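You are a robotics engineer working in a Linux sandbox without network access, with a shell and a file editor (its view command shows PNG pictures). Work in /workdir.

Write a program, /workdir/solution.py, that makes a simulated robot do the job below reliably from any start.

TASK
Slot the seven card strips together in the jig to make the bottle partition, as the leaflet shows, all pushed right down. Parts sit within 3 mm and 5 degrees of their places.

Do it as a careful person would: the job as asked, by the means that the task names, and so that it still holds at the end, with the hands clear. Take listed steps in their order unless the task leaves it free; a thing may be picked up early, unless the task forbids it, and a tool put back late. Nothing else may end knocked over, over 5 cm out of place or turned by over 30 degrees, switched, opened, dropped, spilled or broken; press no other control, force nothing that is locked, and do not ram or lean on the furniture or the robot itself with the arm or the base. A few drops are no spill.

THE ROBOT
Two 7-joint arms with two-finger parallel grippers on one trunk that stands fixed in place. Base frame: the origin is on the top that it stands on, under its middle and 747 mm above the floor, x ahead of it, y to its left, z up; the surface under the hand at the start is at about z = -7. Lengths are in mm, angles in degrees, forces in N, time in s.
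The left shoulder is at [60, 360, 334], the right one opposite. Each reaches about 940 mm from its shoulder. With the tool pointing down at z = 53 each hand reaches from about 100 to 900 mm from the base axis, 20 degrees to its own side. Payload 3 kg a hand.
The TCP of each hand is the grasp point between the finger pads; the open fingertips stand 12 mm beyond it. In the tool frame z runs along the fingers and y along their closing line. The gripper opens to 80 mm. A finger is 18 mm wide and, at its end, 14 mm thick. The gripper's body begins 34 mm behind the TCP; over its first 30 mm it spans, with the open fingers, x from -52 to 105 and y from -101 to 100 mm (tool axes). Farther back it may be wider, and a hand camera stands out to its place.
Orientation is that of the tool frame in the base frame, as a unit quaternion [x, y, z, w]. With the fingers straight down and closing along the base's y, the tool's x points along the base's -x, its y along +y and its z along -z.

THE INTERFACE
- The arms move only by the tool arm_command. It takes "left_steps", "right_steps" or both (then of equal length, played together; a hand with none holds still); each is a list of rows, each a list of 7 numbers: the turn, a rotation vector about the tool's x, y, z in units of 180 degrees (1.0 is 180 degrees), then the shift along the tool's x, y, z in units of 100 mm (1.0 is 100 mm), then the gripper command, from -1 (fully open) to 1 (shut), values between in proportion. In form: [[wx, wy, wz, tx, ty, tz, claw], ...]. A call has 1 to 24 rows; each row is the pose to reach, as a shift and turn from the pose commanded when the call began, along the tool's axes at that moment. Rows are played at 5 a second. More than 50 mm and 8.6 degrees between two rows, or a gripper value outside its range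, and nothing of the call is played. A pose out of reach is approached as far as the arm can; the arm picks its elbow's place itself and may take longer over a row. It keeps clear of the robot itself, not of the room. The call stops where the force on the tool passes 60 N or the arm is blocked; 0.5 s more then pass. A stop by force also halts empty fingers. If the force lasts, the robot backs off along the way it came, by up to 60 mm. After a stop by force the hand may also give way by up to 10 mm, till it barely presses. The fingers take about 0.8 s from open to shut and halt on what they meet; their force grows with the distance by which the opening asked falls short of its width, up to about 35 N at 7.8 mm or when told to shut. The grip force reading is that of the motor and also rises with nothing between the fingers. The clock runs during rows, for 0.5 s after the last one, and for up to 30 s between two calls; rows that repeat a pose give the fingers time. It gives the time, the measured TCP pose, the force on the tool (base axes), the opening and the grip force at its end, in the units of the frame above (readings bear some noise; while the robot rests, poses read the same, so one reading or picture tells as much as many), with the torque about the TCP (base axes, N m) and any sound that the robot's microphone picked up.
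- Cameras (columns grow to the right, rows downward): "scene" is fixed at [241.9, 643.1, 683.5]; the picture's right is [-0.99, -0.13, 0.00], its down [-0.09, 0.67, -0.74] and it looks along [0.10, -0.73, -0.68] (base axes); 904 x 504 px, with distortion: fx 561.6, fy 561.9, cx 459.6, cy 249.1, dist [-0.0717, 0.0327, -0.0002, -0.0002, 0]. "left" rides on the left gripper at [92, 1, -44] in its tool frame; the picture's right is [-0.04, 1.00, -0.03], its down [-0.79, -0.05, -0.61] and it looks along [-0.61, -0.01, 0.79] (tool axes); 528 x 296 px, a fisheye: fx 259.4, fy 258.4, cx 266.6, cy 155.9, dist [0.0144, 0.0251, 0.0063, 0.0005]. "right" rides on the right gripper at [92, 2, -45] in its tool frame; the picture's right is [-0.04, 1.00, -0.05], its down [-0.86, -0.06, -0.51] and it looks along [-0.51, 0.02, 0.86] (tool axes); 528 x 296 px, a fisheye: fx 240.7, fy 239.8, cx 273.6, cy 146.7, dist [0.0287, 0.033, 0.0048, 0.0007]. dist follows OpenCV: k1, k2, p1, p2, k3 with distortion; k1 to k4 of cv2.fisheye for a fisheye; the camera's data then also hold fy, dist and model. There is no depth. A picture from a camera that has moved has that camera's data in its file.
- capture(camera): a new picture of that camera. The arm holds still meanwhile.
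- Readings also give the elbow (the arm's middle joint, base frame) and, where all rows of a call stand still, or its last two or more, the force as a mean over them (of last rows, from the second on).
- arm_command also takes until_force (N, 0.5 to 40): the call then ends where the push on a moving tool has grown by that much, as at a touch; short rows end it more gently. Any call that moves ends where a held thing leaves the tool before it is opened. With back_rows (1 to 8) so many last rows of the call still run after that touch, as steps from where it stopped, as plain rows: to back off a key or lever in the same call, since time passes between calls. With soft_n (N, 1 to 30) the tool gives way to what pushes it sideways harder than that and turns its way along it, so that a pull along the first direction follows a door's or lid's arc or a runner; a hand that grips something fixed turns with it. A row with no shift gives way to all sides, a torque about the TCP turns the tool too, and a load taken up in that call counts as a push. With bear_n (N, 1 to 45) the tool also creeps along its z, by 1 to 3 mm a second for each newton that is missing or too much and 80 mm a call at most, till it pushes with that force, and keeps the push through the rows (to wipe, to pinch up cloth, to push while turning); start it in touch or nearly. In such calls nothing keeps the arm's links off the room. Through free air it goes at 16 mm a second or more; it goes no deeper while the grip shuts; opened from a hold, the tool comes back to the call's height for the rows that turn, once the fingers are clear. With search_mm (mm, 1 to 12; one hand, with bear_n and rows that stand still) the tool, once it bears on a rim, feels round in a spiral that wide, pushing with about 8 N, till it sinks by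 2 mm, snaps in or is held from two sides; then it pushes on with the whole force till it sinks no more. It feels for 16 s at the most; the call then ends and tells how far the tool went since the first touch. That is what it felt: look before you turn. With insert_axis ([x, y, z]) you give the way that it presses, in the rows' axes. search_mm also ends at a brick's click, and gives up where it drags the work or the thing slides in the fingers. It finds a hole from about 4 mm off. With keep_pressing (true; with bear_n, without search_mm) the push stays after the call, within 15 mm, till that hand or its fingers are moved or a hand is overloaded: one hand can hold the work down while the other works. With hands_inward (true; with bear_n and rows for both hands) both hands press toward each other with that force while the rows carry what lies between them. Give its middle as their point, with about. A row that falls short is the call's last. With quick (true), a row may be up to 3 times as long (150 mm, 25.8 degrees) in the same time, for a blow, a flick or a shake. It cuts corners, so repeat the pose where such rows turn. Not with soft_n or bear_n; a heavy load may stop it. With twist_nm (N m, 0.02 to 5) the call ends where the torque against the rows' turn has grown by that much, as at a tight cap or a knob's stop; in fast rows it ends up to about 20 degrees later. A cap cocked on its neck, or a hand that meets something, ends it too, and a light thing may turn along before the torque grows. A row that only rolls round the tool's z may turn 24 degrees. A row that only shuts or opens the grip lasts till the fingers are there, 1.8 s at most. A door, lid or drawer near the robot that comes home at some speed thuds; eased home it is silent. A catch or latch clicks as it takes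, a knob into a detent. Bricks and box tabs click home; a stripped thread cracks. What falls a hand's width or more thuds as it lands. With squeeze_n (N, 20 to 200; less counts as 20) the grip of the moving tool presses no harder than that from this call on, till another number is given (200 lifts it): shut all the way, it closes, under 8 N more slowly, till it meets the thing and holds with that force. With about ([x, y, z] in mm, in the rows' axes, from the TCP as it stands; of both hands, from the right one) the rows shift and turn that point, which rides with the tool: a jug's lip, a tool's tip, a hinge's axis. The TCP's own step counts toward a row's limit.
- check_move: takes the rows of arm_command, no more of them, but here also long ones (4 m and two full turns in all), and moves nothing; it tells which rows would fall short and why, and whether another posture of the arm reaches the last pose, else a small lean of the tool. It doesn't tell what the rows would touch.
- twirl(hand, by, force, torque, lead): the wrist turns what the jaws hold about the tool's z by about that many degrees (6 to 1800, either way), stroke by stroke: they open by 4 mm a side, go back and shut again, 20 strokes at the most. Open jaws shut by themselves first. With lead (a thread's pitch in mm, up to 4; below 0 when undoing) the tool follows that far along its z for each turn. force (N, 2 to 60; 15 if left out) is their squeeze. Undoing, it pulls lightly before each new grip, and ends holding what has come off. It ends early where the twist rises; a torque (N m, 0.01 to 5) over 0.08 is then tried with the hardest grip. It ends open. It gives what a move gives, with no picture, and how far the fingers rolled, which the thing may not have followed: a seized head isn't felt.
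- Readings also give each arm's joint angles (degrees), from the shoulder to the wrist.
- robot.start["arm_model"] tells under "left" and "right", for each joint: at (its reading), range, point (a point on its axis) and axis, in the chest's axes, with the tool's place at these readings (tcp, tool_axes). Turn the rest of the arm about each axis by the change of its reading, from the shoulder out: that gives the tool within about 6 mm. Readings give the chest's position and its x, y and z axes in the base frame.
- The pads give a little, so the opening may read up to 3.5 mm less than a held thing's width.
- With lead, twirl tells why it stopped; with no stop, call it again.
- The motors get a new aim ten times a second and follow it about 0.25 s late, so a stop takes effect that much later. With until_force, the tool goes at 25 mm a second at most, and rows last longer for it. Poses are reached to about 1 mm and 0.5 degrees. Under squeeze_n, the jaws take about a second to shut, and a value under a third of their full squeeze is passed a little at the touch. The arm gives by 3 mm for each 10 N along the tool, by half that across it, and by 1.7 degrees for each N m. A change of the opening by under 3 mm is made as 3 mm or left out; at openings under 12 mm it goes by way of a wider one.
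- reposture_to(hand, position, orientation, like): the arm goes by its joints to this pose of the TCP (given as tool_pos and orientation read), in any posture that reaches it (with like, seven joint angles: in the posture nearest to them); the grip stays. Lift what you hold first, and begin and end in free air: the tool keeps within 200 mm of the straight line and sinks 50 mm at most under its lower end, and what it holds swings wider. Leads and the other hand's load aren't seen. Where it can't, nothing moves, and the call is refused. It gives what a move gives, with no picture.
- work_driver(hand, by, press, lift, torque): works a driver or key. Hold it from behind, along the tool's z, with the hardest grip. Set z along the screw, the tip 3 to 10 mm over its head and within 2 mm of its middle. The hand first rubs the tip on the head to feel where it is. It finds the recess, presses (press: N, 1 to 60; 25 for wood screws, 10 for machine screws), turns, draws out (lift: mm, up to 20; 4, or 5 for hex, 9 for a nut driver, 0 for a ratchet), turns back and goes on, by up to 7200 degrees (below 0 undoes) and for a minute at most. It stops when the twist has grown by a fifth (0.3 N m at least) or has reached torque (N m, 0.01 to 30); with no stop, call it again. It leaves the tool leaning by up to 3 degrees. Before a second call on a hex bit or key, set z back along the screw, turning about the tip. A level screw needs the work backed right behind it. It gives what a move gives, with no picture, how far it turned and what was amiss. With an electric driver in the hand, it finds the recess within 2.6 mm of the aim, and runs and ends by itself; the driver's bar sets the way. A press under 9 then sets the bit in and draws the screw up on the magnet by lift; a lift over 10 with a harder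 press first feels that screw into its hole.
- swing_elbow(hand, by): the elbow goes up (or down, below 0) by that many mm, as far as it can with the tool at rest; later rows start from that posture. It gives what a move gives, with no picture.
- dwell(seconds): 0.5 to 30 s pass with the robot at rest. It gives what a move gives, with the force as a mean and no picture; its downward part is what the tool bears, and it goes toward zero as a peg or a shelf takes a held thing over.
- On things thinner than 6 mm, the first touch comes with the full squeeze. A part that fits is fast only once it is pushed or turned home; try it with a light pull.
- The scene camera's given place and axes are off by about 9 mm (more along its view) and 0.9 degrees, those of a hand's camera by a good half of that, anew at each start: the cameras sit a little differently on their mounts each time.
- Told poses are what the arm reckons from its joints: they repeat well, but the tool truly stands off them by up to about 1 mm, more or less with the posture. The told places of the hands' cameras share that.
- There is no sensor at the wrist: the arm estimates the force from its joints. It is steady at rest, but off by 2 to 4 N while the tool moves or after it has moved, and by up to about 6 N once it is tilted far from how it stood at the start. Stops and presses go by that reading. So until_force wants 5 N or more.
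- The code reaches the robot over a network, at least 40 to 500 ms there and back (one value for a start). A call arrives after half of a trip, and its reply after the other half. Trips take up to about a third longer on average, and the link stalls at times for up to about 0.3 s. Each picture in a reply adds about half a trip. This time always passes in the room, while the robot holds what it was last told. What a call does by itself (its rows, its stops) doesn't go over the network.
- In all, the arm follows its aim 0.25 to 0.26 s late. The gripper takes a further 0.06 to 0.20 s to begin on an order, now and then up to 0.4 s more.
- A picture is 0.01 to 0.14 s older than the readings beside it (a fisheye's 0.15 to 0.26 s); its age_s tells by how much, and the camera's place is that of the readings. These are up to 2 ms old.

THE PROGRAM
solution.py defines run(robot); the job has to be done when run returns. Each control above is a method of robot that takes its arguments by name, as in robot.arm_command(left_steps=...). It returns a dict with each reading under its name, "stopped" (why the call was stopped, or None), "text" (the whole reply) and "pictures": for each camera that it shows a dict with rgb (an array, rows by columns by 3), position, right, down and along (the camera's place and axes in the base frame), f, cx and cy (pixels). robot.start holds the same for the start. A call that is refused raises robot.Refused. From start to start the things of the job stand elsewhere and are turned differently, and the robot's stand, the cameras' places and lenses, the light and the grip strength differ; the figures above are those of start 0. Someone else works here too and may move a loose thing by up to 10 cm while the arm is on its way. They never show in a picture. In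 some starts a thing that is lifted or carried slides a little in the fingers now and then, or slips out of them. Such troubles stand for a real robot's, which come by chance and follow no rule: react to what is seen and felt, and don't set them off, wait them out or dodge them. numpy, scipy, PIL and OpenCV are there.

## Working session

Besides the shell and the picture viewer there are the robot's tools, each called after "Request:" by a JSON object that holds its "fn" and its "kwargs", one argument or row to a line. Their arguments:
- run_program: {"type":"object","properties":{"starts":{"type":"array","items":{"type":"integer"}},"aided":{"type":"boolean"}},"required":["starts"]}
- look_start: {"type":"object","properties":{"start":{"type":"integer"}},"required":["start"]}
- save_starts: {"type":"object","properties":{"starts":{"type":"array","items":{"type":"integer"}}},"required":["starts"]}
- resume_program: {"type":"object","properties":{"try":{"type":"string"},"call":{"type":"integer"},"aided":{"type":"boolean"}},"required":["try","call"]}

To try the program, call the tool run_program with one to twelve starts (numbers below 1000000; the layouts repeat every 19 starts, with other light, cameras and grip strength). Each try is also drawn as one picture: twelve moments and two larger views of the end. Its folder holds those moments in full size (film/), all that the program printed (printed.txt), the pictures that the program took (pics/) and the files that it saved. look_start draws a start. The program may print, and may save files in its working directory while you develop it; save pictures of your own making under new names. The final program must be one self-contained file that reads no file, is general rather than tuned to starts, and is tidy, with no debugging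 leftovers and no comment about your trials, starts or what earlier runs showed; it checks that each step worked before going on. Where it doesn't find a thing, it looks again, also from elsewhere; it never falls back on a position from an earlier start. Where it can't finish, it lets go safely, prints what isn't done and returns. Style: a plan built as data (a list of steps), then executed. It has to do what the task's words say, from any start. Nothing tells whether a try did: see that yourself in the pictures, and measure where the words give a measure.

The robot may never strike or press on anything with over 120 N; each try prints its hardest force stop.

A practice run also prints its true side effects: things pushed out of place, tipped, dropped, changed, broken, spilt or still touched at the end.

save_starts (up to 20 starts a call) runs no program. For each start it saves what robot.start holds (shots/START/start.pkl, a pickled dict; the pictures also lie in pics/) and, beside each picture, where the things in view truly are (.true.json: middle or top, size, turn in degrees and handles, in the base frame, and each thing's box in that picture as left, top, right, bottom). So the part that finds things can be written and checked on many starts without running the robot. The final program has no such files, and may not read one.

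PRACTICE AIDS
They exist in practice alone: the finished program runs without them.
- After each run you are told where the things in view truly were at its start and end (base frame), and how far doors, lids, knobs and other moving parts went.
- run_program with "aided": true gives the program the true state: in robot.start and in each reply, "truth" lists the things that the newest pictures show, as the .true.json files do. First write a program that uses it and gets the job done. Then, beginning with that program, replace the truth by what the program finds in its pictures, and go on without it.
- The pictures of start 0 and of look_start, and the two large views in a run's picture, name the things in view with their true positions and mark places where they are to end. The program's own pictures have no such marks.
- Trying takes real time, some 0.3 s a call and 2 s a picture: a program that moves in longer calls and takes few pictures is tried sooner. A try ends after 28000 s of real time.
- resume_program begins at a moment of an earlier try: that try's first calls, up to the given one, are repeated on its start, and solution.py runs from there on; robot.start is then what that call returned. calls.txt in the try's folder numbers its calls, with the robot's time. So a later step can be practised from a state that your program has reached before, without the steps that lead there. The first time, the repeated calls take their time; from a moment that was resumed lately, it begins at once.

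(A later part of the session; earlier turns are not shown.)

```bash
cd /workdir && cat src/20_view.py | head -5; cat src/30_parts.py src/40_jig.py src/50_strips.py src/55_fallen.py
```

```text
# ---------------------------------------------------------------- shapes, in mm at nominal size

@dataclass(frozen=True, eq=False)


# ---------------------------------------------------------------- pictures and edges

def told_camera(picture):
    return Frame(np.array(picture["position"], float),
                 np.column_stack([picture[key] for key in ("right", "down", "along")]))


class View:
    """A picture with its camera's frame, and the fingers that stand in its way."""

    def __init__(self, picture, camera, fingers=NOTHING):
        self.picture, self.camera, self.fingers = picture, camera, fingers

    @cached_property
    def image(self):
        """The picture with its dark parts lifted."""
        return 16.0 * np.sqrt(self.picture["rgb"].astype(np.float32) + 16.0)

    @cached_property
    def grain(self):
        """At each pixel, how clearly an edge runs there and which way, as a vector at twice its angle."""
        smooth = cv2.GaussianBlur(self.image, None, 0.7)
        du, dv = (cv2.Scharr(smooth, -1, *order) / 32.0 for order in ((1, 0), (0, 1)))
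        moments = np.dstack([(du * du - dv * dv).sum(-1), 2 * (du * dv).sum(-1), (du * du + dv * dv).sum(-1)])
        moments = cv2.GaussianBlur(moments, None, 0.7)
        busy = cv2.dilate(moments[..., 2], np.ones((5, 5)))
        return moments[..., :2] / (0.75 * moments[..., 2] + 0.25 * busy + 6.0)[..., None]

    def project(self, points):
        x, y, z = np.moveaxis(((points - self.camera.at) @ self.camera.axes).astype(points.dtype), -1, 0)
        lens, k = self.picture, self.picture["dist"]
        radius = np.sqrt(x * x + y * y) + 1e-6
        angle = np.arctan2(radius, z)
        if lens["model"] == "fisheye":
            square = np.minimum(angle, 1.4) ** 2
            out = angle * (1 + square * (k[0] + square * (k[1] + square * (k[2] + square * k[3]))))
        else:
            slope = np.tan(np.minimum(angle, 1.4))
            square = np.minimum(slope, 1.2) ** 2
            out = slope * (1 + square * (k[0] + square * (k[1] + square * k[4])))
        return np.stack([lens["cx"] + lens["f"] * out * x / radius, lens["cy"] + lens["fy"] * out * y / radius], -1)

    def shows(self, pixels, margin=3.0):
        height, width = self.image.shape[:2]
        u, v = pixels[..., 0], pixels[..., 1]
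        inside = (u > margin) & (u < width - 1 - margin) & (v > margin) & (v < height - 1 - margin)
        return inside & (np.hypot(u - self.picture["cx"], v - self.picture["cy"]) < self.picture["f"])

    def trace(self, points, ways):
        """Where edge points lie in the picture, and the edges' normals there."""
        pixels = self.project(points)
        du, dv = np.moveaxis(self.project(points + 0.5 * ways) - pixels, -1, 0)
        size = np.sqrt(du * du + dv * dv) + 1e-6
        return pixels, np.stack([-dv / size, du / size], -1)

    def clearness(self, points, ways):
        """How well the picture bears out edges through these points: 1 at best, about 0 by chance."""
        pixels, normals = self.trace(points, ways)
        (u, v), (first, second) = np.moveaxis(normals, -1, 0), np.moveaxis(look_up(self.grain, pixels), -1, 0)
        return (first * (u * u - v * v) + second * 2 * u * v) * self.shows(pixels)

    def sample(self, shape, frame, others=NOTHING, spacing=4.0):
        """Points some pixels apart, in the shape's own frame, on all of its edges that the view shows."""
        ends = self.project(frame.point(shape.edges))
        points, ways = dots(shape.edges, np.minimum(norm(ends[:, 1] - ends[:, 0]) / spacing + 0.3, 120).astype(int))
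        there = frame.point(points)
        seen = self.shows(self.project(there))
        seen &= ~shape.placed(frame).hides(self.camera.at, there)
        seen &= ~(others + self.fingers).hides(self.camera.at, there, 0.5)
        return points[seen], ways[seen]

    def colour_steps(self, pixels, normals, reach):
        """The colour step near each expected edge point: where it is, and how sure."""
        offsets = around(reach + 2.5, 0.5)
        along = np.stack([normals[:, 1], -normals[:, 0]], -1)
        across = pixels[:, None] + offsets[:, None] * normals[:, None]
        colours = np.mean([look_up(self.image, across + k * along[:, None]) for k in (-1.3, 0.0, 1.3)], axis=0)
        offset, height = peak(2.0 * norm(gaussian_filter1d(colours, 1.2, axis=1, order=1)), offsets, reach)
        return pixels + offset[:, None] * normals, np.clip((height - 2.0) / 6.0, 0.0, 1.0)


def look_up(image, pixels):
    flat = pixels.reshape(-1, 2).astype(np.float32)
    rows = np.resize(flat, (len(flat) // 512 + 1, 512, 2))
    found = cv2.remap(image, rows, None, cv2.INTER_LINEAR, borderMode=cv2.BORDER_REPLICATE)
    return found.reshape(-1, image.shape[2])[:len(flat)].reshape(*pixels.shape[:-1], image.shape[2])


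def peak(strength, offsets, reach):
    """The best peak of each row of edge strengths, nearer ones preferred: its offset and height."""
    before, middle, after = strength[:, :-2], strength[:, 1:-1], strength[:, 2:]
    inner = offsets[1:-1]
    worth = np.sqrt(middle) * np.exp(-0.5 * (inner / (0.7 * reach)) ** 2)
    worth *= (middle >= before) & (middle > after) & (np.abs(inner) <= reach)
    best = np.arange(len(strength)), worth.argmax(1)
    bend = np.minimum(before[best] - 2 * middle[best] + after[best], -1e-9)
    fine = np.clip(0.5 * (before[best] - after[best]) / bend, -0.5, 0.5)
    return inner[best[1]] + fine * (offsets[1] - offsets[0]), middle[best] * (worth[best] > 0)


def settle(misses, weights, values, spread, tolerance, rounds):
    """Robust least squares for values that are expected near zero. Returns them with their covariance."""
    for _ in range(rounds):
        now = misses(values)
        slopes = np.column_stack([(misses(values + 1e-3 * step) - now) / 1e-3 for step in np.diag(spread)])
        trust = weights / (1.0 + (now / tolerance) ** 2) ** 2
        doubt = np.linalg.inv(slopes.T @ (slopes * trust[:, None]) + np.eye(len(values)))
        values = values - spread * (doubt @ (slopes.T @ (trust * now) + values / spread))
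    return values, doubt * np.outer(spread, spread)


@dataclass(frozen=True, eq=False)
class Fit:
    frame: Frame
    doubt: np.ndarray        # covariance of the frame's six numbers
    support: float           # the share of the edges in view that the pictures show there


def fit_shape(views, shape, guess, spread, reaches, others=NOTHING, pivot=(0.0, 0.0, 0.0)):
    """Move the shape from the guess till its edges lie on those of the pictures."""
    def misses(values):
        frame = guess.nudged(values, pivot)
        return np.concatenate([np.sum((view.project(frame.point(points)) - found) * normals, 1)
                               for view, points, normals, found, _ in matches])

    def match(view, frame, reach):
        points, ways = view.sample(shape, frame, others)
        pixels, normals = view.trace(frame.point(points), ways @ frame.axes.T)
        return view, points, normals, *view.colour_steps(pixels, normals, reach)

    change = np.zeros(6)
    for reach in reaches:
        matches = [match(view, guess.nudged(change, pivot), reach) for view in views]
        weights = np.concatenate([sure for *_, sure in matches])
        change, doubt = settle(misses, weights, change, np.array(spread, float), reach / 2, 2)
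    support = np.sum(weights * (np.abs(misses(change)) < 0.8)) / max(len(weights), 30)
    return Fit(guess.nudged(change, pivot), doubt, support)


def rate(view, points, ways, guess, changes, pivot=(0.0, 0.0, 0.0)):
    """The mean clearness of the edge points for each change to the guess."""
    worth = np.zeros(len(changes))
    turns, which = np.unique(changes[:, 3:], axis=0, return_inverse=True)
    for number, vector in enumerate(turns):
        frame = guess.nudged([0.0, 0.0, 0.0, *vector], pivot)
        rows = np.flatnonzero(which.ravel() == number)
        for part in np.array_split(rows, len(rows) // 1000 + 1):
            there = frame.point(points) + (changes[part, :3] @ guess.axes.T)[:, None]
            worth[part] = view.clearness(np.float32(there), np.float32(ways @ frame.axes.T)).sum(1)
    return worth / max(len(points), 1)


# ---------------------------------------------------------------- finding the jig

def wooden_plates(picture, count=2, cell=4.0):
    """Frames for the jig: the best wood-coloured rectangles of its size on the table under the camera."""
    view, steps, near = View(picture, told_camera(picture)), around(420.0, cell), around(170.0, cell)
    ground = view.camera.at * [1.0, 1.0, 0.0] + grid(steps, steps, 5.0).reshape(len(steps), -1, 3)
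    pixels = view.project(ground)
    shown = view.shows(pixels)
    colours = look_up(picture["rgb"], pixels) + 4.0
    tints = colours / colours.sum(-1, keepdims=True)
    red, green, blue = np.moveaxis(tints / np.median(tints[shown], 0), -1, 0)
    hue = (green - blue) / np.maximum(red - blue, 1e-3)
    wood = np.clip((red - blue) / (red + blue) / 0.1 - 0.8, 0.0, 1.0) * (hue > 0.15) * (hue < 1.0) * shown
    window, forms, worth = grid(near, near).reshape(len(near), -1, 2), grid(around(88.0, 2.0), (0.92, 0.97, 1.02)), []
    for yaw, scale in forms:
        outside = (np.abs(window @ turn("z", yaw)[:2, :2]) - scale * PLATE).max(-1)
        plate, rim = outside < 0.0, (outside >= 0.0) & (outside < 25.0)
        worth.append(cv2.filter2D(wood, -1, plate / plate.sum() - rim / rim.sum(), borderType=cv2.BORDER_CONSTANT))
    form, worth = np.argmax(worth, 0), np.max(worth, 0)
    for _ in range(count):
        best = np.unravel_index(worth.argmax(), worth.shape)
        DBG['wood'] = worth[best]  #dev
        worth[norm(ground - ground[best]) < PLATE[0]] = -1.0
        yield Frame.level(ground[best], *forms[form[best]])


class Eye:
    """A hand's camera. From views of the jig it learns both its own mount and where the jig is for its arm."""
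    SPREAD = np.array([15, 15, 15, 0.05, 0.05, 4, 5, 5, 5, 0.5, 0.5, 0.5, 0.06])      # jig, mount, size
    ARM_DOUBT = np.diag([0.35, 0.35, 0.35, 0.05, 0.05, 0.05]) ** 2

    def __init__(self, jig):
        self.first_guess = self.jig = jig
        self.values, self.covariance = np.zeros(len(self.SPREAD)), np.diag(self.SPREAD ** 2)
        self.sightings = []

    def frames(self, values, told):
        """The jig in the base frame, and the camera in the jig's frame."""
        jig = self.first_guess.nudged(values[:6])
        jig = replace(jig, scale=jig.scale + values[12])
        return jig, jig.inverse @ told.nudged(values[6:12])

    def view(self, picture, tool, gap):
        camera = self.frames(self.values, told_camera(picture))[1]
        return View(picture, camera, finger_shape(gap).placed(self.jig.inverse @ tool))

    def learn(self, view, others=NOTHING):
        """Take in one more view of the jig. False if the view doesn't show it."""
        slack = np.clip(3.0 * self.doubt(view), 3.0, 24.0)
        changes = grid(around(slack, 1.5), around(slack, 1.5), around(slack, 3.0), 0, 0, around(slack / 9, 1.0))
        worth = rate(view, *view.sample(JIG, ORIGIN, others, 12.0), ORIGIN, changes)
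        guess = ORIGIN.nudged(changes[worth.argmax()])
        fit = fit_shape([view], JIG, guess, (5, 5, 8, 1, 1, 1), (4, 3, 3, 2, 1.5), others)
        DBG['support'] = fit.support  #dev
        if fit.support < 0.6:
            return False
        sharpness = np.linalg.cholesky(np.linalg.inv(fit.doubt + self.ARM_DOUBT)).T
        self.sightings.append((told_camera(view.picture), fit.frame.inverse @ view.camera, sharpness))
        for tolerance in (100.0, 10.0, 4.0):
            self.values, self.covariance = settle(self.misses, 1.0, self.values, self.SPREAD, tolerance, 2)
        self.jig = self.frames(self.values, view.camera)[0]
        return True

    def doubt(self, view):
        """How far the jig may lie from where the view is expected to show it."""
        cameras = (self.frames(self.values + step, told_camera(view.picture))[1]
                   for step in np.linalg.cholesky(self.covariance).T)
        return norm([norm(gap_between(view.camera, camera)[:3]) for camera in cameras])

    def misses(self, values):
        return np.concatenate([sharpness @ gap_between(seen, self.frames(values, told)[1])
                               for told, seen, sharpness in self.sightings])


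def gap_between(camera, other):
    """How far the jig seems shifted and turned if the camera is taken for the other."""
    return ORIGIN.change_to(camera @ replace(other, scale=camera.scale).inverse)


def find_rack(views, shape, middle, others):
    """The frame of a rack that stands near a point of the jig's frame."""
    guess = Frame.level([*middle, 0.0])
    changes = grid(around(24.0, 1.5), around(24.0, 1.5), 0, 0, 0, 0)
    worth = sum(rate(view, *view.sample(shape, guess, others), guess, changes) for view in views)
    return fit_shape(views, shape, guess.nudged(changes[worth.argmax()]), (2, 2, 0.1, 0.05, 0.05, 0.5), (2, 1.5), others).frame


# ---------------------------------------------------------------- finding the strips

@dataclass(frozen=True, eq=False)
class Strip:
    """A strip and where it is in the jig's frame."""
    kind: str
    frame: Frame


def shapes_of(strips):
    return sum((STRIPS[strip.kind].placed(strip.frame) for strip in strips), NOTHING)


def outline_dots(kind):
    """Points on a strip's outline: close together on the ends and slots, which tell most."""
    edges = strip_shape(kind, 0.0).edges
    edges = edges[:len(edges) // 3]
    along, _, up = np.abs(edges[:, 1] - edges[:, 0]).T
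    return dots(edges, (along / 14.0 + up / np.where(up > 40.0, 4.0, 12.0) + 0.3).astype(int))


def fit_strip(views, strip, others, spread=(3, 2, 0.5, 4, 0.5, 1)):
    """Fit a strip to the views. It is tried to both sides too, as one face's edge may pass for the other's."""
    obstacles = JIG + shapes_of(others)
    fits = [fit_shape(views, STRIPS[strip.kind], strip.frame.nudged([0, aside, 0, 0, 0, 0]), spread,
                      (3, 2, 2, 1.5), obstacles) for aside in (0.0, -1.2, 1.2)]
    return max(fits, key=lambda fit: fit.support)


def find_standing(views, middle, reach, known):
    """The strips that stand on edge, crosswise to the jig, about a point of a rack."""
    base = Frame.level([*middle, RACK_Z + HEIGHT / 2])
    changes = grid(around(reach[0], 1.0), around(reach[1], 1.0), 0, 0, 0, 0)
    worths = []
    for kind in LENGTH:
        points, ways = outline_dots(kind)
        upper = points[:, 2] > -12.0
        clearness = np.mean([rate(view, points[upper], ways[upper], base, changes) for view in views], 0)
        worths.append((clearness - 0.15) * upper.sum())
    worths, found = np.array(worths), {}
    while worths.max() > 4.5:
        kind, best = np.unravel_index(worths.argmax(), worths.shape)
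        found[Strip(list(LENGTH)[kind], base.nudged(changes[best]))] = worths.max()
        worths[:, np.abs(changes[:, 1] - changes[best, 1]) < 20.0] = 0.0
    fits = [fit_strip(views, strip, [*known, *(other for other in found if other is not strip)]) for strip in found]
    DBG['stand'] = [(s.kind, w, f.support, f.frame) for s, w, f in zip(found, found.values(), fits)]  #dev
    return [Strip(strip.kind, fit.frame) for strip, fit in zip(found, fits) if found[strip] * fit.support > 3.6]


def fit_seated(views, place, others):
    """Fit a strip that stands at its place in the jig, or somewhat above it."""
    shape, obstacles = STRIPS[place.kind], JIG + shapes_of(others)
    changes = grid(0, around(1.0, 0.5), np.arange(-1.0, 30.0, 0.5), 0, around(8.0, 1.0), 0)
    worth = sum(rate(view, *view.sample(shape, place.frame, obstacles), place.frame, changes) for view in views)
    guess = place.frame.nudged(changes[worth.argmax()])
    return fit_shape(views, shape, guess, (1, 1, 1, 1.5, 1, 0.5), (2, 2, 1.5), obstacles)


# ---------------------------------------------------------------- finding a strip that lies anyhow

def straightened(view, middle, known):
    """The view as a plain camera would take it when aimed at the middle, without the edges of known things."""
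    ahead = (middle - view.camera.at) / norm(middle - view.camera.at)
    axes = swing(view.camera.axes[:, 2], ahead) @ view.camera.axes
    focus, half = view.picture["f"], 200
    rays = grid(around(half, 1), around(half, 1), focus)[:, [1, 0, 2]].reshape(2 * half + 1, -1, 3)
    pixels = view.project(view.camera.at + rays @ axes.T)
    plain = View(dict(rgb=look_up(np.float32(view.picture["rgb"]), pixels), f=focus, fy=focus, cx=half, cy=half,
                      model="plain", dist=np.zeros(5)), replace(view.camera, axes=axes), view.fingers)
    blank = np.uint8(~view.shows(pixels))
    u, v = plain.project(plain.sample(known, ORIGIN, spacing=1.0)[0]).round().astype(int).T
    blank[v, u] = 1
    blank |= view.fingers.hides(view.camera.at, view.camera.at + rays.reshape(-1, 3) @ axes.T).reshape(blank.shape)
    plain.grain[cv2.dilate(blank, np.ones((3, 3))) > 0] = 0.0
    return plain


def long_lines(view, count=8, half=45):
    """The clearest long straight edges of a plain view, each as the rays to its two ends."""
    angles, steps = np.radians(np.arange(0.0, 180.0, 1.5)), around(half, 1)
    window = grid(steps, steps)[:, ::-1].reshape(len(steps), -1, 2)
    worth, normals = np.zeros(view.grain.shape[:2]), np.zeros_like(view.grain)
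    for angle in angles:
        normal = np.array([np.cos(angle), np.sin(angle)])
        stroke = np.clip(1.0 - np.abs(window @ normal), 0.0, 1.0) * (norm(window) < half)
        now = cv2.filter2D(view.grain @ np.float32([np.cos(2 * angle), np.sin(2 * angle)]), -1, stroke / stroke.sum(),
                           borderType=cv2.BORDER_CONSTANT)
        normals[now > worth] = normal
        worth = np.maximum(worth, now)
    pixels = np.dstack(np.indices(worth.shape)[::-1]) - view.picture["cx"]
    for _ in range(count):
        best = np.unravel_index(worth.argmax(), worth.shape)
        at, (u, v) = pixels[best], normals[best]
        worth[np.abs((pixels - at) @ [u, v]) < 3.0 + 0.05 * norm(pixels - at)] = 0.0
        yield np.array([[*(at + end * np.array([-v, u])), view.picture["f"]] for end in (-half, half)]) @ view.camera.axes.T


def lines_in_space(views):
    """Long edges on which the views agree, each as its two ends; the clearest first."""
    heights = grid(*[np.arange(TABLE_Z, 100.0, 1.5)] * 2)
    shares, lines = np.linspace(0.0, 1.0, 14)[:, None], []
    for view in views:
        eye = view.camera.at
        for rays in long_lines(view):
            first, second = np.float32(eye + ((heights - eye[2]) / rays[:, 2]).T[..., None] * rays[:, None])
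            ways = (second - first)[:, None]
            worth = sum(other.clearness(first[:, None] + np.float32(shares) * ways, ways / 100.0) for other in views).mean(1)
            best = worth.argmax()
            if leaflet_depth((first[best] + second[best]) / 2) < 0.0:
                lines.append((worth[best], first[best], second[best]))
    distinct = []
    for _, *ends in sorted(lines, key=lambda line: -line[0]):
        if all(norm(np.cross(np.array(ends) - first, second - first)).max() > 4.0 * norm(second - first)
               for first, second in distinct):
            distinct.append(ends)
    return distinct


def frames_on_line(views, kind, first, second, count=3):
    """The best frames for a strip that has one of its long edges on the line."""
    points, ways = outline_dots(kind)
    base = Frame((first + second) / 2, swing([1.0, 0.0, 0.0], second - first))
    changes = grid(around(LENGTH[kind] / 2 - 15.0, 1.5), 0, 0, around(180.0, 3.0), 0, 0)
    for edge in (UP * HEIGHT / 2, -UP * HEIGHT / 2):
        worth = sum(rate(view, points - edge, ways, base, changes) for view in views)
        for _ in range(count):
            best = changes[worth.argmax()]
            worth[np.abs(wrap(changes[:, 3] - best[3])) < 15.0] = -np.inf
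            yield base.nudged(best) @ Frame.level(-edge)


def best_nearby(views, strip):
    """The strip, shifted and turned a little in its plane to suit the views."""
    changes = grid(around(18.0, 1.5), 0, around(18.0, 1.5), 0, around(15.0, 1.5), 0)
    worth = sum(rate(view, *outline_dots(strip.kind), strip.frame, changes) for view in views)
    return Strip(strip.kind, strip.frame.nudged(changes[worth.argmax()]))


def evidence(views, strip, known):
    """How much the views speak for the strip, less what speaks against it: no room for it, or nothing to rest on."""
    points, ways = outline_dots(strip.kind)
    worths, weights = [], []
    for view in views:
        eye = strip.frame.inverse.point(view.camera.at)
        there = strip.frame.point(points + [0.0, np.copysign(CARD / 2, eye[1]), 0.0])
        seen = view.shows(view.project(there)) & ~(known + view.fingers).hides(view.camera.at, there, 1.0)
        worths.append(np.sum(view.clearness(there, ways @ strip.frame.axes.T)[seen] - 0.15))
        weights.append(min(abs(eye[1]) / norm(eye), 0.35))
    there = strip.frame.point(points)
    gaps = np.minimum(known.distance(there), there[:, 2] - TABLE_Z)
    no_room = (gaps < -1.5) | (leaflet_depth(there) > 15.0) | (np.abs(there[:, :2]) > [170.0, 335.0]).any(1)
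    return np.dot(worths, weights) / max(sum(weights), 0.6) - 0.5 * no_room.sum() - 0.5 * max(gaps.min() - 5.0, 0.0)


def find_fallen(views, kinds, middle, known, expected=()):
    """The likeliest strip in any position near the middle, with the evidence for it."""
    plain = [straightened(view, middle, known) for view in views]
    guesses = [Strip(kind, frame) for line in lines_in_space(plain)[:6] for kind in kinds
               for frame in frames_on_line(plain, kind, *line)]
    guesses.sort(key=lambda strip: -evidence(plain, strip, known))
    guesses = guesses[:5] + [best_nearby(plain, strip) for strip in expected]
    fitted = [Strip(strip.kind, fit_shape(views, STRIPS[strip.kind], strip.frame, (3, 3, 3, 5, 3, 3), (3, 2, 2, 1.5),
                                          known).frame) for strip in guesses]
    best = max(fitted, key=lambda strip: evidence(plain, strip, known), default=None)
    DBG.update(plain=plain, worth=best and evidence(plain, best, known), best=best, guesses=[evidence(plain, strip, known) for strip in fitted])  #dev
    return (evidence(plain, best, known) if best else 0.0), best
```

```bash
cd /workdir && cat src/60_hand.py src/70_load.py
```

```text
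# ---------------------------------------------------------------- an arm with its camera, at the jig

# Corners of the hand and the wrist, in the tool's frame.
HAND_HULL = np.vstack([grid((-10, 10), (-55, 55), 12), grid((-32, 32), (-101, 101), -36), grid(-52, (-30, 30), -34),
                       grid(115, (-22, 22), (-32, -70)), grid((-50, 50), (-50, 50), (-110, -210))])
HAND_UNDERSIDE = np.vstack([grid(around(33, 6.5), around(102, 6.8), -34), grid((-52, -45, -38), around(30, 6), -34),
                            grid(np.arange(38, 116, 7), around(22, 7), -32)])
ARM_ROOM, TRUNK_ROOM = 105.0, 50.0      # to keep from the axes of the arms' bases and of the trunk
TRAVEL_Z, CARRY_Z = 105.0, 145.0        # the empty hand clears all strips, and so does a strip in the hand
FLUSH = 1.3                             # a strip that feels no higher than this is right down
PRESSING = [(18.0, 0.0), (26.0, 1.5), (32.0, 2.5), (36.0, 2.5)]      # force and sway, while a strip gets no further
JAWS = 14.0                             # an opening that fits between neighbouring strips

# Views that show a camera the jig: heading, slant of the line of sight, distance, and step to the side.
JIG_VIEWS = [(0, 8, 260, 0), (-45, 30, 215, 0), (-90, 0, 220, 0), (-135, 20, 215, 0), (-90, 38, 200, 0),
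             (0, 12, 210, 130), (0, 38, 200, 0), (0, 12, 210, -130), (45, 15, 215, 0)]
SWAY = np.array([(1, 1), (0, 0), (-1, -1), (0, 0), (-1, 1), (0, 0), (1, -1), (0, 0)])


class Hand(Arm):
    """An arm that looks and moves in the jig's frame."""

    def __init__(self, robot, side):
        super().__init__(robot, side)
        self.camera = self.pose.frame.inverse @ told_camera(robot.start["pictures"][side])
        self.slant = np.degrees(np.arctan2(-self.camera.axes[0, 2], self.camera.axes[2, 2]))
        self.eye = self.partner = None

    @property
    def jig(self):
        return self.eye.jig

    @property
    def tool(self):
        """The tool's frame in the jig's."""
        return self.jig.inverse @ self.pose.frame

    def evasions(self, pose):
        """The shifts that would keep the hand off the leaflet, the arms' bases and the trunk."""
        hull = pose.frame.point(HAND_HULL)
        low = ((hull - self.jig.at) @ self.jig.axes)[hull[:, 2] < CRUISE_Z - 35.0]
        yield -np.max(leaflet_depth(low), initial=0.0) * self.jig.axes[:, 0]
        for axis, room in ((self.shoulder, ARM_ROOM), (self.partner.shoulder, ARM_ROOM), (ORIGIN.at, TRUNK_ROOM)):
            away = min((hull - axis) * [1.0, 1.0, 0.0], key=norm)
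            yield away * max(room / norm(away) - 1.0, 0.0)

    def overhang(self, pose):
        return sum(map(norm, self.evasions(pose)))

    def cleared(self, pose):
        return pose.shifted(sum(self.evasions(pose))) if self.eye else pose

    def fits(self, pose, gap, obstacles):
        """Whether the arm reaches the pose, and the hand has room there with this opening."""
        x, share, z = grid((-9, -3, 3, 9), np.linspace(0, 1, 4), np.linspace(FINGERTIP, -30, 7)).T
        finger = np.column_stack([x, gap / 2 + share * np.interp(z, (-20, 0), (27, 14)), z])
        tool = self.jig.inverse @ pose.frame
        return self.strain(pose) < 0.9 and self.overhang(pose) < 5.0 and all(
            obstacles.distance(tool.point(points)).min() > room
            for points, room in ((np.vstack([finger, finger * [1, -1, 1]]), 1.0), (HAND_UNDERSIDE, 3.0)))

    def visit(self, goal):
        """Go to a pose over the work, with the other arm out of the way."""
        self.partner.park()
        floor = self.jig.at[2] + TRAVEL_Z + 2.0 * max(abs(self.aim.bank) - 20.0, abs(goal.bank) - 20.0, 0.0)
        if self.aim.at[2] < floor - 5.0:
            self.go(self.aim.at_height(floor), 20.0)
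        if self.aim.at[2] > CRUISE_Z - 10.0:
            self.go(self.within(goal.at_height(CRUISE_Z)), 40.0)
        self.go(goal.at_height(max(goal.at[2], floor)))
        self.mend_posture()

    def awkwardness(self, pose):
        """How hard it is to work at the pose."""
        across = max(-self.sign * pose.at[1] - 150.0, 0.0)
        crowding = max(260.0 - norm((pose.at - self.partner.shoulder)[:2]), 0.0)
        return 10.0 * self.strain(pose) + self.overhang(pose) + across / 25.0 + crowding / 5.0

    def effort(self, pose):
        """How hard it is to get to the pose and to work there."""
        return (self.awkwardness(pose) + norm(pose.at - self.aim.at) / 200.0
                + abs(self.roll(pose) - self.roll(self.aim)) / 180.0)

    def tips_at(self, point, heading, pitch):
        """The pose that has the fingertips' lowest edge at a point of the jig's frame."""
        pose = Pose(self.jig.point(point), self.jig.yaw + heading, pitch)
        return pose.shifted(-pose.axes @ [-8.0 * np.sign(pitch), 0.0, FINGERTIP])

    def sway(self, goal, reach):
        """Sink or rise to the goal while swaying across and along the jig."""
        rise = self.aim.at[2] - goal.at[2]
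        self.play([goal.shifted(self.jig.axes[:, :2] @ (reach * side)).raised(rise * (1.0 - row / len(SWAY)))
                   for row, side in enumerate(SWAY, 1)])

    def press(self, flush):
        """Push down to the pose with shut fingers, as hard as it takes. Returns the heights before and after."""
        self.opening = 0.0
        if norm((self.aim.at - flush.at)[:2]) > 2.2 * PITCH or self.aim.at[2] > flush.at[2] + 90.0:
            self.visit(flush.raised(50.0))
        self.go(flush.at_height(self.aim.at[2]))
        self.feel(flush.raised(-4.0), 8.0, 2.0)
        first = height = self.pose.at[2] - flush.at[2]
        stalls = 0
        while stalls < len(PRESSING) and height > FLUSH:
            force, sway = PRESSING[stalls]
            sink = GIVE * np.clip(force - self.force[2], 0.0, force)
            self.sway(flush.at_height(self.aim.at[2] - sink), np.array([0.0, sway * (height > 4.0)]))
            before, height = height, min(height, self.pose.at[2] - flush.at[2])
            stalls += before - height < 1.0
        self.go(flush.raised(2.0 * max(first, 0.0) + 12.0), 10.0)
        return first, height

    def set_down(self, goal):
        """Stand the held strip down by feel, and let go of it."""
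        if norm((self.aim.at - goal.at)[:2]) > 15.0 or abs(wrap(self.aim.heading - goal.heading)) > 10.0:
            height = self.jig.at[2] + CARRY_Z
            self.go(self.aim.at_height(max(self.aim.at[2], height)), 15.0)
            self.visit(goal.at_height(height))
        self.go(goal.at_height(self.aim.at[2]))
        if not self.feel(goal.raised(20.0), 8.0):
            self.feel(goal.raised(-20.0), 8.0, 1.2)
        self.sway(goal.at_height(self.pose.at[2] - 1.5), np.array([0.0, 3.0]))
        self.feel(goal.raised(-20.0), 8.0, 1.2)
        self.set_jaws(JAWS)

    def let_go(self):
        """Put down whatever the hand still holds, right where it is."""
        if self.holds:
            self.set_down(Pose(self.aim.at, self.aim.heading).at_height(self.jig.at[2] + TABLE_Z + 3.0 * FINGERTIP))

    def picture(self):
        self.play([self.aim])
        return self.call(self.robot.capture, camera=self.side)["pictures"][self.side]

    def view(self):
        return self.eye.view(self.picture(), self.pose.frame, self.gap)

    def gaze(self, target, heading, slant, distance, aside):
        """The pose that shows the camera a point of the jig's frame. The right hand mirrors the left one's."""
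        pose = Pose(self.jig.point(target), self.jig.yaw + self.sign * heading, self.slant - slant)
        offset = turn("ZY", [pose.heading, -slant]) @ [0.0, self.sign * aside, distance]
        return self.cleared(self.within(pose.shifted(offset - pose.axes @ self.camera.at)))

    def look(self, *sight):
        """A view from there, or None if the arm can't get there."""
        pose = self.gaze(*sight)
        if self.strain(pose) < 0.8 and self.overhang(pose) < 5.0:
            with suppress(OutOfReach):
                self.visit(pose)
                return self.view()
        return None

    def looks(self, target, sights):
        return [view for view in (self.look(target, *sight) for sight in sights) if view]

    def survey(self, x, y):
        """Look down on a spot of the bench from high up. Returns the jig's frame if the picture shows it."""
        self.partner.park()
        self.cruise(self.within(Pose(np.array([x, y, CRUISE_Z]), 0.0, self.slant - 10.0)))
        picture = self.picture()
        for eye in map(Eye, wooden_plates(picture)):
            if eye.learn(eye.view(picture, self.pose.frame, self.gap)):
                return eye.jig
        return None

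    def study_jig(self, rough):
        """Look at the jig from all round, to learn the camera's mount and the jig's place. False if that fails."""
        self.eye = Eye(rough)
        if self.span(Pose(rough.at, 0.0)) > FULL_SPAN[1]:
            return False
        for sight in JIG_VIEWS:
            view = self.look(ORIGIN.at, *sight)
            if view and not self.eye.learn(view) and not self.eye.sightings:
                break
        return len(self.eye.sightings) >= 5


# ---------------------------------------------------------------- a strip in the hand

ONE_CARD = 2.45         # jaws that stay wider than this hold more than one strip
LIFT = 90.0             # a carried strip clears all others
ALONG = {"long": (0.0, PITCH, -PITCH), "short": (PITCH / 2, -PITCH / 2)}      # grips that stay clear of the slots

# Heights over its place: where a strip first meets something, and from where on it stands by itself.
ENTRY = {"long": 25.0, "short": 57.0}
CAUGHT = {"long": 13.0, "short": 46.0}
# The way down, in stages: till what height, at how many mm a row, and with what sway across and along the jig.
WAY_DOWN = {"long": [(12.0, 0.4, (2.0, 2.0)), (0.0, 1.5, (0.0, 0.0))],
            "short": [(41.0, 0.75, (0.0, 1.8)), (29.0, 1.2, (0.0, 0.0)), (17.0, 0.4, (0.0, 2.0)),
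                      (0.0, 0.75, (0.0, 1.0))]}
# What to try while a strip gets no further: by how much the aim may run ahead of it, and the sway.
COAXING = {"long": [(5.0, (0, 0)), (2.0, (3, 3)), (4.0, (3, 3)), (1.0, (4, 4)), (5.0, (3, 3))],
           "short": [(11.0, (0, 0)), (12.0, (0, 3)), (5.0, (0, 4)), (13.0, (2, 3)), (3.0, (3, 4)), (15.0, (0, 3.5))]}


def half_turned(frame, turned):
    return frame.nudged([0, 0, 0, 0, 0, 180.0 * turned])


def is_caught(strip, place):
    """Whether the strip stands in the slots of the place, so that it only wants pushing down."""
    own = place.frame.inverse @ strip.frame
    along, aside, height = own.point(-UP * HEIGHT / 2) + UP * HEIGHT / 2
    return (strip.kind == place.kind and own.axes[2, 2] > 0.97 and abs(own.axes[0, 0]) > 0.995
            and abs(along) < 4.0 and abs(aside) < 5.0 and height < CAUGHT[place.kind])


@dataclass(frozen=True, eq=False)
class Grip:
    """A way to hold a strip: by which hand, where along it, with what pitch of the tool, and how deep."""
    hand: Hand
    kind: str
    along: float
    pitch: float
    depth: float = 11.0      # of the TCP under the strip's top edge

    @property
    def tool(self):
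        """The tool in the strip's frame."""
        return Frame(np.array([self.along, 0.0, HEIGHT / 2 - self.depth]),
                     turn("y", self.pitch) @ FINGERS_DOWN, 1.0 / self.hand.jig.scale)

    def pose(self, frame):
        """The tool's pose that has the strip at this frame."""
        tool = self.hand.jig @ frame @ self.tool
        return Pose.of(tool.at, tool.axes)

    def cost(self, *frames):
        poses = [self.pose(frame) for frame in frames]
        passed = [pose.raised(by) for pose in poses for by in (0.0, LIFT)]
        return (max(map(self.hand.awkwardness, passed)) + 100.0 * (max(map(self.hand.strain, passed)) > 1.0)
                + abs(self.pitch) / 10.0 + abs(self.along - 5.0) / 10.0
                + sum(abs(self.hand.span(pose) - 470.0) / 300.0 for pose in poses))


class Load:
    """A strip between the fingers, from the grasp to the release."""

    def __init__(self, grip, frame):
        self.hand = hand = grip.hand
        self.kind, self.source, self.way_up = grip.kind, grip.pose(frame), hand.jig.axes @ frame.axes[:, 2]
        hand.opening = JAWS
        hand.visit(self.drawn(65.0))
        hand.go(self.drawn(28.0))
        if hand.feel(self.source, 10.0) and norm(hand.pose.at - self.source.at) > 3.0:
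            raise Trouble(f"the fingers met something on their way round a {self.kind} strip")
        hand.set_jaws(0.0)
        self.grip = replace(grip, along=frame.inverse.point(hand.tool.at)[0])
        self.first_gap = hand.gap
        if not 0.5 * CARD < hand.gap < ONE_CARD:
            hand.set_jaws(JAWS)
            raise Trouble(f"the fingers did not get hold of a {self.kind} strip")

    def drawn(self, by):
        """The tool's pose with the strip drawn so far out of its rack."""
        return self.source.shifted(by * self.way_up)

    def check_hold(self):
        """The pads sink deeper into a strip that has slid partly out from between them."""
        if not self.hand.holds:
            raise Trouble(f"a {self.kind} strip slipped out of the fingers")
        if self.hand.gap < self.first_gap - 0.25:
            raise Trouble(f"a {self.kind} strip slid in the fingers")

    def carry_to(self, home):
        hand = self.hand
        hand.go(self.drawn(20.0), 5.0)
        self.check_hold()
        hand.go(self.drawn(20.0).raised(LIFT - 20.0), 15.0)
        self.check_hold()
        hand.visit(home.raised(LIFT))
        self.check_hold()
        met = hand.feel(home.raised(ENTRY[self.kind] + 4.0), 8.0)
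        self.check_hold()
        if met:
            raise Trouble(f"a {self.kind} strip met something over the jig")

    def work_down(self, home):
        """Ease the strip down to its place, swaying it past the slots' mouths, and let go of it."""
        hand, coaxing, stalls = self.hand, COAXING[self.kind], 0
        height = hand.pose.at[2] - home.at[2]
        while hand.holds and stalls < len(coaxing) and height > (3.0 if stalls else 0.0):
            pace, sway = next(how for till, *how in WAY_DOWN[self.kind] if height >= till * hand.jig.scale)
            lead, more_sway = coaxing[stalls]
            level = max(hand.aim.at[2] - home.at[2] - len(SWAY) * pace, height - lead)
            hand.sway(home.raised(level), np.maximum(sway, more_sway))
            before, height = height, min(height, hand.pose.at[2] - home.at[2])
            stalls = stalls + 1 if before - height < 1.0 else 0
            note('down %.1f' % height, stalls)  #dev
        say(f'{self.kind[0]}{hand.side[0].upper()}{height:.1f}')  #dev
        if height > CAUGHT[self.kind] * hand.jig.scale:
            self.check_hold()
            raise Trouble(f"a {self.kind} strip did not go into its slots")
        hand.play([home.raised(height + 0.5)] * 2)
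        hand.set_jaws(JAWS)
        hand.go(home.raised(max(height, 0.0) + 60.0), 15.0)
```

```bash
cd /workdir && cat src/75_rescue.py
```

```text
# ---------------------------------------------------------------- picking up a strip that has fallen

# The trunk's foot and bracket and the arms' base plates, in the base frame; the rest of the bench, in the jig's.
ROBOT_FEET = (box((-52, 52), (-52, 52), (-30, 75)) + box((0, 78), (-30, 30), (-30, 115))
              + box((-90, 152), (255, 465), (-30, 10)) + box((-90, 152), (-465, -255), (-30, 10)))
OTHERS_ROOM = sum((box(xs, ys, (-30, 15)) for xs, ys in (
    ((-500, 500), (300, 900)), ((-500, 500), (-900, -310)), ((105, 500), (-900, 900)))), NOTHING)
TABLE = box((-900, 900), (-900, 900), (TABLE_Z - 30.0, TABLE_Z))
BANKS = (0.0, 12.0, 22.0, 28.0, 34.0, 45.0)
HOLDS = (20.0, 15.0, 12.0, 10.0, 8.0)      # how far the fingertips go past the strip's edge
TEETH = {"long": (0, 38, -38, 73, -73, 85, -85), "short": (19, -19, 52, -52, 63, -63, 70, -70)}

# A strip's sides by their angle from the top edge, with the cost of taking it there. For handing it over from there:
# the slant of both tools, the pitch of the new grip and its side.
SIDES = {0: 0.0, 90: 6.0, 180: 4.0, 270: 4.0}
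HANDING = {90: (45.0, 0.0, 180), 180: (80.0, 20.0, 0), 270: (45.0, 0.0, 0)}
MEETING = np.array([400.0, 0.0, 400.0])

# Ways to push with the fingers: the tool's heading against the push, the opening, and how far they stand out ahead.
PUSHERS = ((0.0, 20.0, 9.0), (180.0, 20.0, 9.0), (90.0, 0.0, 14.0), (-90.0, 0.0, 14.0))
SHOVE_STEP = 5.0
POOR_GRASP = 12.0      # from this cost on, it may pay to push the strip to a better spot first


@dataclass(frozen=True, eq=False)
class Grasp:
    """A way to take a fallen strip by one of its sides."""
    cost: float
    grip: Grip
    side: int
    pose: Pose
    opening: float


@dataclass(frozen=True, eq=False)
class Shove:
    """A way to push a fallen strip along."""
    cost: float
    hand: Hand
    opening: float
    poses: list


def side_up(kind, side):
    """In a strip's frame, the frame of a like strip that has its top edge where this one has the side."""
    reach = (LENGTH[kind] - HEIGHT) / 2 if side % 180 else 0.0
    return ORIGIN.nudged([0, 0, 0, 0, side, 0]) @ Frame.level(reach * UP)


class Rescue:
    """One step toward getting a fallen strip back into a rack."""

    def __init__(self, job, strip, place):
        self.job, self.hands, self.obstacles = job, job.hands, job.obstacles
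        self.kind, self.frame, self.place = strip.kind, strip.frame, place

    @property
    def is_astride(self):
        (x, y, _), (along, _, upright) = np.abs(self.frame.at), np.diag(self.frame.axes)
        return self.kind == self.place.kind == "short" and x < 6.0 and y < 87.0 and min(abs(along), upright) > 0.97

    def choose(self):
        """The next thing to do: to lift the strip, or else to push it to a better spot. None if there is no way."""
        grasp = next(self.grasps(self.frame), None)
        remedies = [(self.shift if self.is_astride else self.lift, grasp)] if grasp else []
        if not grasp or grasp.cost > POOR_GRASP:
            remedies += [(self.push, shove) for shove in self.shoves()]
        return min(remedies, key=lambda remedy: remedy[1].cost, default=None)

    def grasps(self, lying):
        """Ways to get the fingers round an edge of the strip if it has this frame, the easiest first."""
        options = []
        for side, turned, bank, hold in itertools.product(SIDES, (False, True), BANKS, HOLDS):
            frame = half_turned(lying, turned) @ side_up(self.kind, side)
            _, slope, lean = Rotation.from_matrix(frame.axes).as_euler("ZYX", degrees=True)
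            skew = lean - np.copysign(bank, lean)
            _, sine, cosine = np.abs(turn("x", skew)[:, 2])
            if abs(lean) < bank or abs(skew) > 72.0 or abs(slope) > 35.0 or hold > 30.0 * cosine:
                continue
            under, over = 4.0 + 2.0 * cosine, 4.0 + (2.0 + hold * sine) / cosine      # from the edge to each finger
            held = frame.nudged([0, 0, 0, -skew, 0, 0], UP * HEIGHT / 2)
            held = held.nudged([0, np.copysign(over - under, skew) / 2, 0, 0, 0, 0])
            spots = (around(15.0, 15.0), around(30.0, 15.0)) if side % 180 else (TEETH[self.kind], (0.0, 15.0))
            for hand, along, pitch in itertools.product(self.hands, *spots):
                grip = Grip(hand, self.kind, along, pitch, hold - FINGERTIP)
                cost = grip.cost(held) - hold / 3.0 + (skew / 25.0) ** 2 + bank / 15.0 + SIDES[side]
                options.append(Grasp(cost + self.job.whim(), grip, side, grip.pose(held), under + over))
                object.__setattr__(options[-1], 'info', (hand.side[0], float(along), float(pitch), bank, round(skew), hold, side))  #dev
        firm = self.job.firm + TABLE
        for grasp in sorted(options, key=lambda grasp: grasp.cost):
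            hand = grasp.grip.hand
            if hand.fits(grasp.pose, grasp.opening - 12.0, firm) and all(
                    hand.fits(grasp.pose.backed(by), grasp.opening, self.obstacles) for by in (0.0, 30.0)):
                yield grasp

    def seize(self, grasp, deeper=0.0):
        say('lift' + ','.join(map(str, getattr(grasp, 'info', ()))).replace('.0', '') + '/%d' % grasp.cost)  #dev
        hand, near, goal = grasp.grip.hand, grasp.pose.backed(30.0), grasp.pose.backed(-deeper)
        hand.opening = grasp.opening
        hand.visit(near.raised(20.0))
        met = hand.feel(near, 8.0) or hand.feel(goal, 6.0, 2.5)
        if met and norm(hand.pose.at - goal.at) > 8.0 + deeper:
            raise Trouble(f"the fingers did not get round the fallen {self.kind} strip")
        # The jaws shut gently and bit by bit, and the hand gives way upward as they turn the strip on edge.
        for opening in (*np.arange(grasp.opening - 3.5, 13.0, -3.5), 0.0):
            hand.opening = opening
            hand.play([hand.aim.raised(max(hand.pose.at[2] - hand.aim.at[2] - 2.0, 0.0))], squeeze_n=GENTLE_SQUEEZE)
        say('g%.0f' % hand.gap)  #dev

    def shift(self, grasp):
        """Slide a strip that is astride the long ones over to its place, as lifting it might pull them out."""
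        self.seize(grasp, deeper=18.0)
        say('shift')  #dev
        hand = grasp.grip.hand
        goal = hand.tool.at[1] + self.place.frame.at[1] - self.frame.at[1]
        for _ in range(30):
            rest = np.clip(goal - hand.tool.point([0.0, 0.0, 25.0])[1], -5.0, 5.0)
            if abs(rest) < 1.0 or norm(hand.force) > 30.0:
                break
            hand.play(hand.path(hand.aim.shifted(rest * hand.jig.axes[:, 1]), 1.0))
        hand.play([replace(hand.aim, at=hand.pose.at)])
        hand.set_jaws(JAWS)

    def lift(self, grasp):
        self.seize(grasp)
        grip, hand = grasp.grip, grasp.grip.hand
        clear = hand.aim.raised(LENGTH[self.kind] if grasp.side % 180 else HEIGHT)
        if all(hand.play(hand.path(clear, 5.0), squeeze_n=GENTLE_SQUEEZE) for _ in range(4)):
            raise Trouble(f"the fallen {self.kind} strip is stuck")
        say('g%.1f' % hand.gap)  #dev
        if hand.gap > ONE_CARD and not grasp.side:
            self.part(grip)
        self.job.shelve(self.hand_over(grip, grasp.side))

    def part(self, grip):
        """Of two strips that came up together, put the lower one back into its slot and take the higher one."""
        say('part')  #dev
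        hand = grip.hand
        slot = min(self.job.slots, key=lambda slot: norm(slot.at - hand.tool.at))
        self.job.set_down(grip, [slot])
        self.job.loose.append(Strip(self.kind, slot))
        for _ in range(6):
            hand.go(hand.aim.raised(5.0))
            hand.set_jaws(0.0)
            if hand.gap < ONE_CARD:
                return
            hand.set_jaws(JAWS)

    def hand_over(self, grip, side):
        """Pass a strip that is held by another side from hand to hand, till it is held by its top edge."""
        if not side:
            return grip
        say('hand')  #dev
        giver, taker = grip.hand, grip.hand.partner
        if not giver.holds:
            raise Trouble(f"the fingers do not hold the {self.kind} strip")
        slant, pitch, next_side = HANDING[side]
        offer = Pose(MEETING + [0.0, 30.0 * giver.sign, 0.0], -90.0 * giver.sign, grip.pitch - slant)
        frame = taker.jig.inverse @ offer.frame @ (side_up(self.kind, side) @ grip.tool).inverse
        frame = half_turned(frame @ side_up(self.kind, next_side), True)
        grip = max((Grip(taker, self.kind, along, pitch) for along in ALONG[self.kind]),
                   key=lambda grip: norm(grip.pose(frame).at - offer.at))
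        poses = {giver: offer, taker: grip.pose(frame)}
        taker.opening = 30.0
        for hand, pose in poses.items():
            hand.cruise(pose.backed(120.0))
        giver.go(offer)
        taker.go(poses[taker].backed(50.0))
        taker.feel(poses[taker], 10.0)
        taker.set_jaws(0.0)
        if taker.holds:
            giver.set_jaws(30.0)
        for hand, pose in poses.items():
            hand.go(pose.backed(120.0), 15.0)
        return self.hand_over(grip, next_side)

    def course(self, way):
        """The frames that the strip passes if it is pushed that way, till it is blocked or would slide off."""
        face = grid(np.linspace(-0.5, 0.5, 31) * LENGTH[self.kind], 0, around(HEIGHT / 2, 4.0))
        frame, ground = self.frame, self.job.known + ROBOT_FEET.placed(self.hands[0].jig.inverse)
        while abs(frame.axes[2, 1]) > 0.96 and norm(frame.at - self.frame.at) < 120.0:
            yield frame
            points = frame.point(face) + SHOVE_STEP * way
            rises = ground.tops(points) + CARD / 2 - frame.at[2]
            offsets = face @ frame.axes.T
            if (rises - offsets[:, 2]).max() > 7.0 or leaflet_depth(points).max() > 30.0:
                return
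            # It sinks till its middle is as low as it can be: the unknowns are its two slopes and its rise.
            *slopes, rise = linprog(UP, -(offsets * [1, 1, 0] + UP), -rises, bounds=(None, None)).x
            normal = (UP - [*slopes, 0.0]) * np.sign(frame.axes[2, 1])
            frame = Frame(frame.at + SHOVE_STEP * way + rise * UP, swing(frame.axes[:, 1], normal) @ frame.axes)

    def pushes(self, side):
        """The strip's course if that side is pushed, and ways to push there, each as far as the hand has room."""
        edge = side_up(self.kind, side) @ Frame.level(UP * HEIGHT / 2)
        x, y, _ = -(self.frame @ edge).axes[:, 2]
        heading = np.degrees(np.arctan2(y, x))
        way = turn("z", heading)[:, 0]
        frames, shoves = list(self.course(way)), []
        track = np.array([(frame @ edge).at for frame in [self.frame, *frames]]) - 6.0 * UP
        track[0] -= SHOVE_STEP * way
        track[:, 2] = np.minimum.accumulate(track[:, 2])
        for hand, (turned, gap, half_width), rise in itertools.product(self.hands, PUSHERS, (0.0, 8.0)):
            poses = [hand.tips_at(at - half_width * way, heading + turned, 0.0) for at in track]
            poses = itertools.takewhile(lambda pose: hand.fits(pose.raised(rise), gap, self.obstacles + TABLE), poses)
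            shoves.append(Shove(rise / 4.0 + 3.0 * (gap == 0.0) + self.job.whim(), hand, gap, list(poses)))
        return frames, shoves

    def shoves(self):
        """Ways to push the strip to where it can be grasped."""
        for frames, shoves in map(self.pushes, SIDES):
            for number in range(2, max(len(shove.poses) for shove in shoves) - 1, 2):
                grasp = next(self.grasps(frames[number]), None)
                yield from (replace(shove, cost=shove.cost + grasp.cost + 3.0 + number / 8.0, poses=shove.poses[:number + 2])
                            for shove in shoves if grasp and len(shove.poses) > number + 1)

    def push(self, shove):
        """Lower the fingers behind the strip's edge, onto the ground if that is near, and push the strip along."""
        hand, first = shove.hand, shove.poses[0]
        say('push%s%d,%d,g%d' % (hand.side[0], *((shove.poses[-1].at - shove.poses[1].at) @ hand.jig.axes)[:2], shove.opening))  #dev
        hand.opening = shove.opening
        hand.visit(first)
        met = hand.feel(first.raised(20.0), 8.0) or hand.feel(first, 6.0, 1.5)
        rise = met * (hand.pose.at[2] - first.at[2] - 0.5)
        if rise > 9.0:
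            raise Trouble(f"the fingers did not get behind the fallen {self.kind} strip")
        hand.play([first.raised(rise)] * 2)
        hand.feel(shove.poses[-1].raised(rise), 8.0, 2.5)
        hand.go(hand.aim.shifted(first.at - shove.poses[2].at).raised(5.0), 5.0)
```

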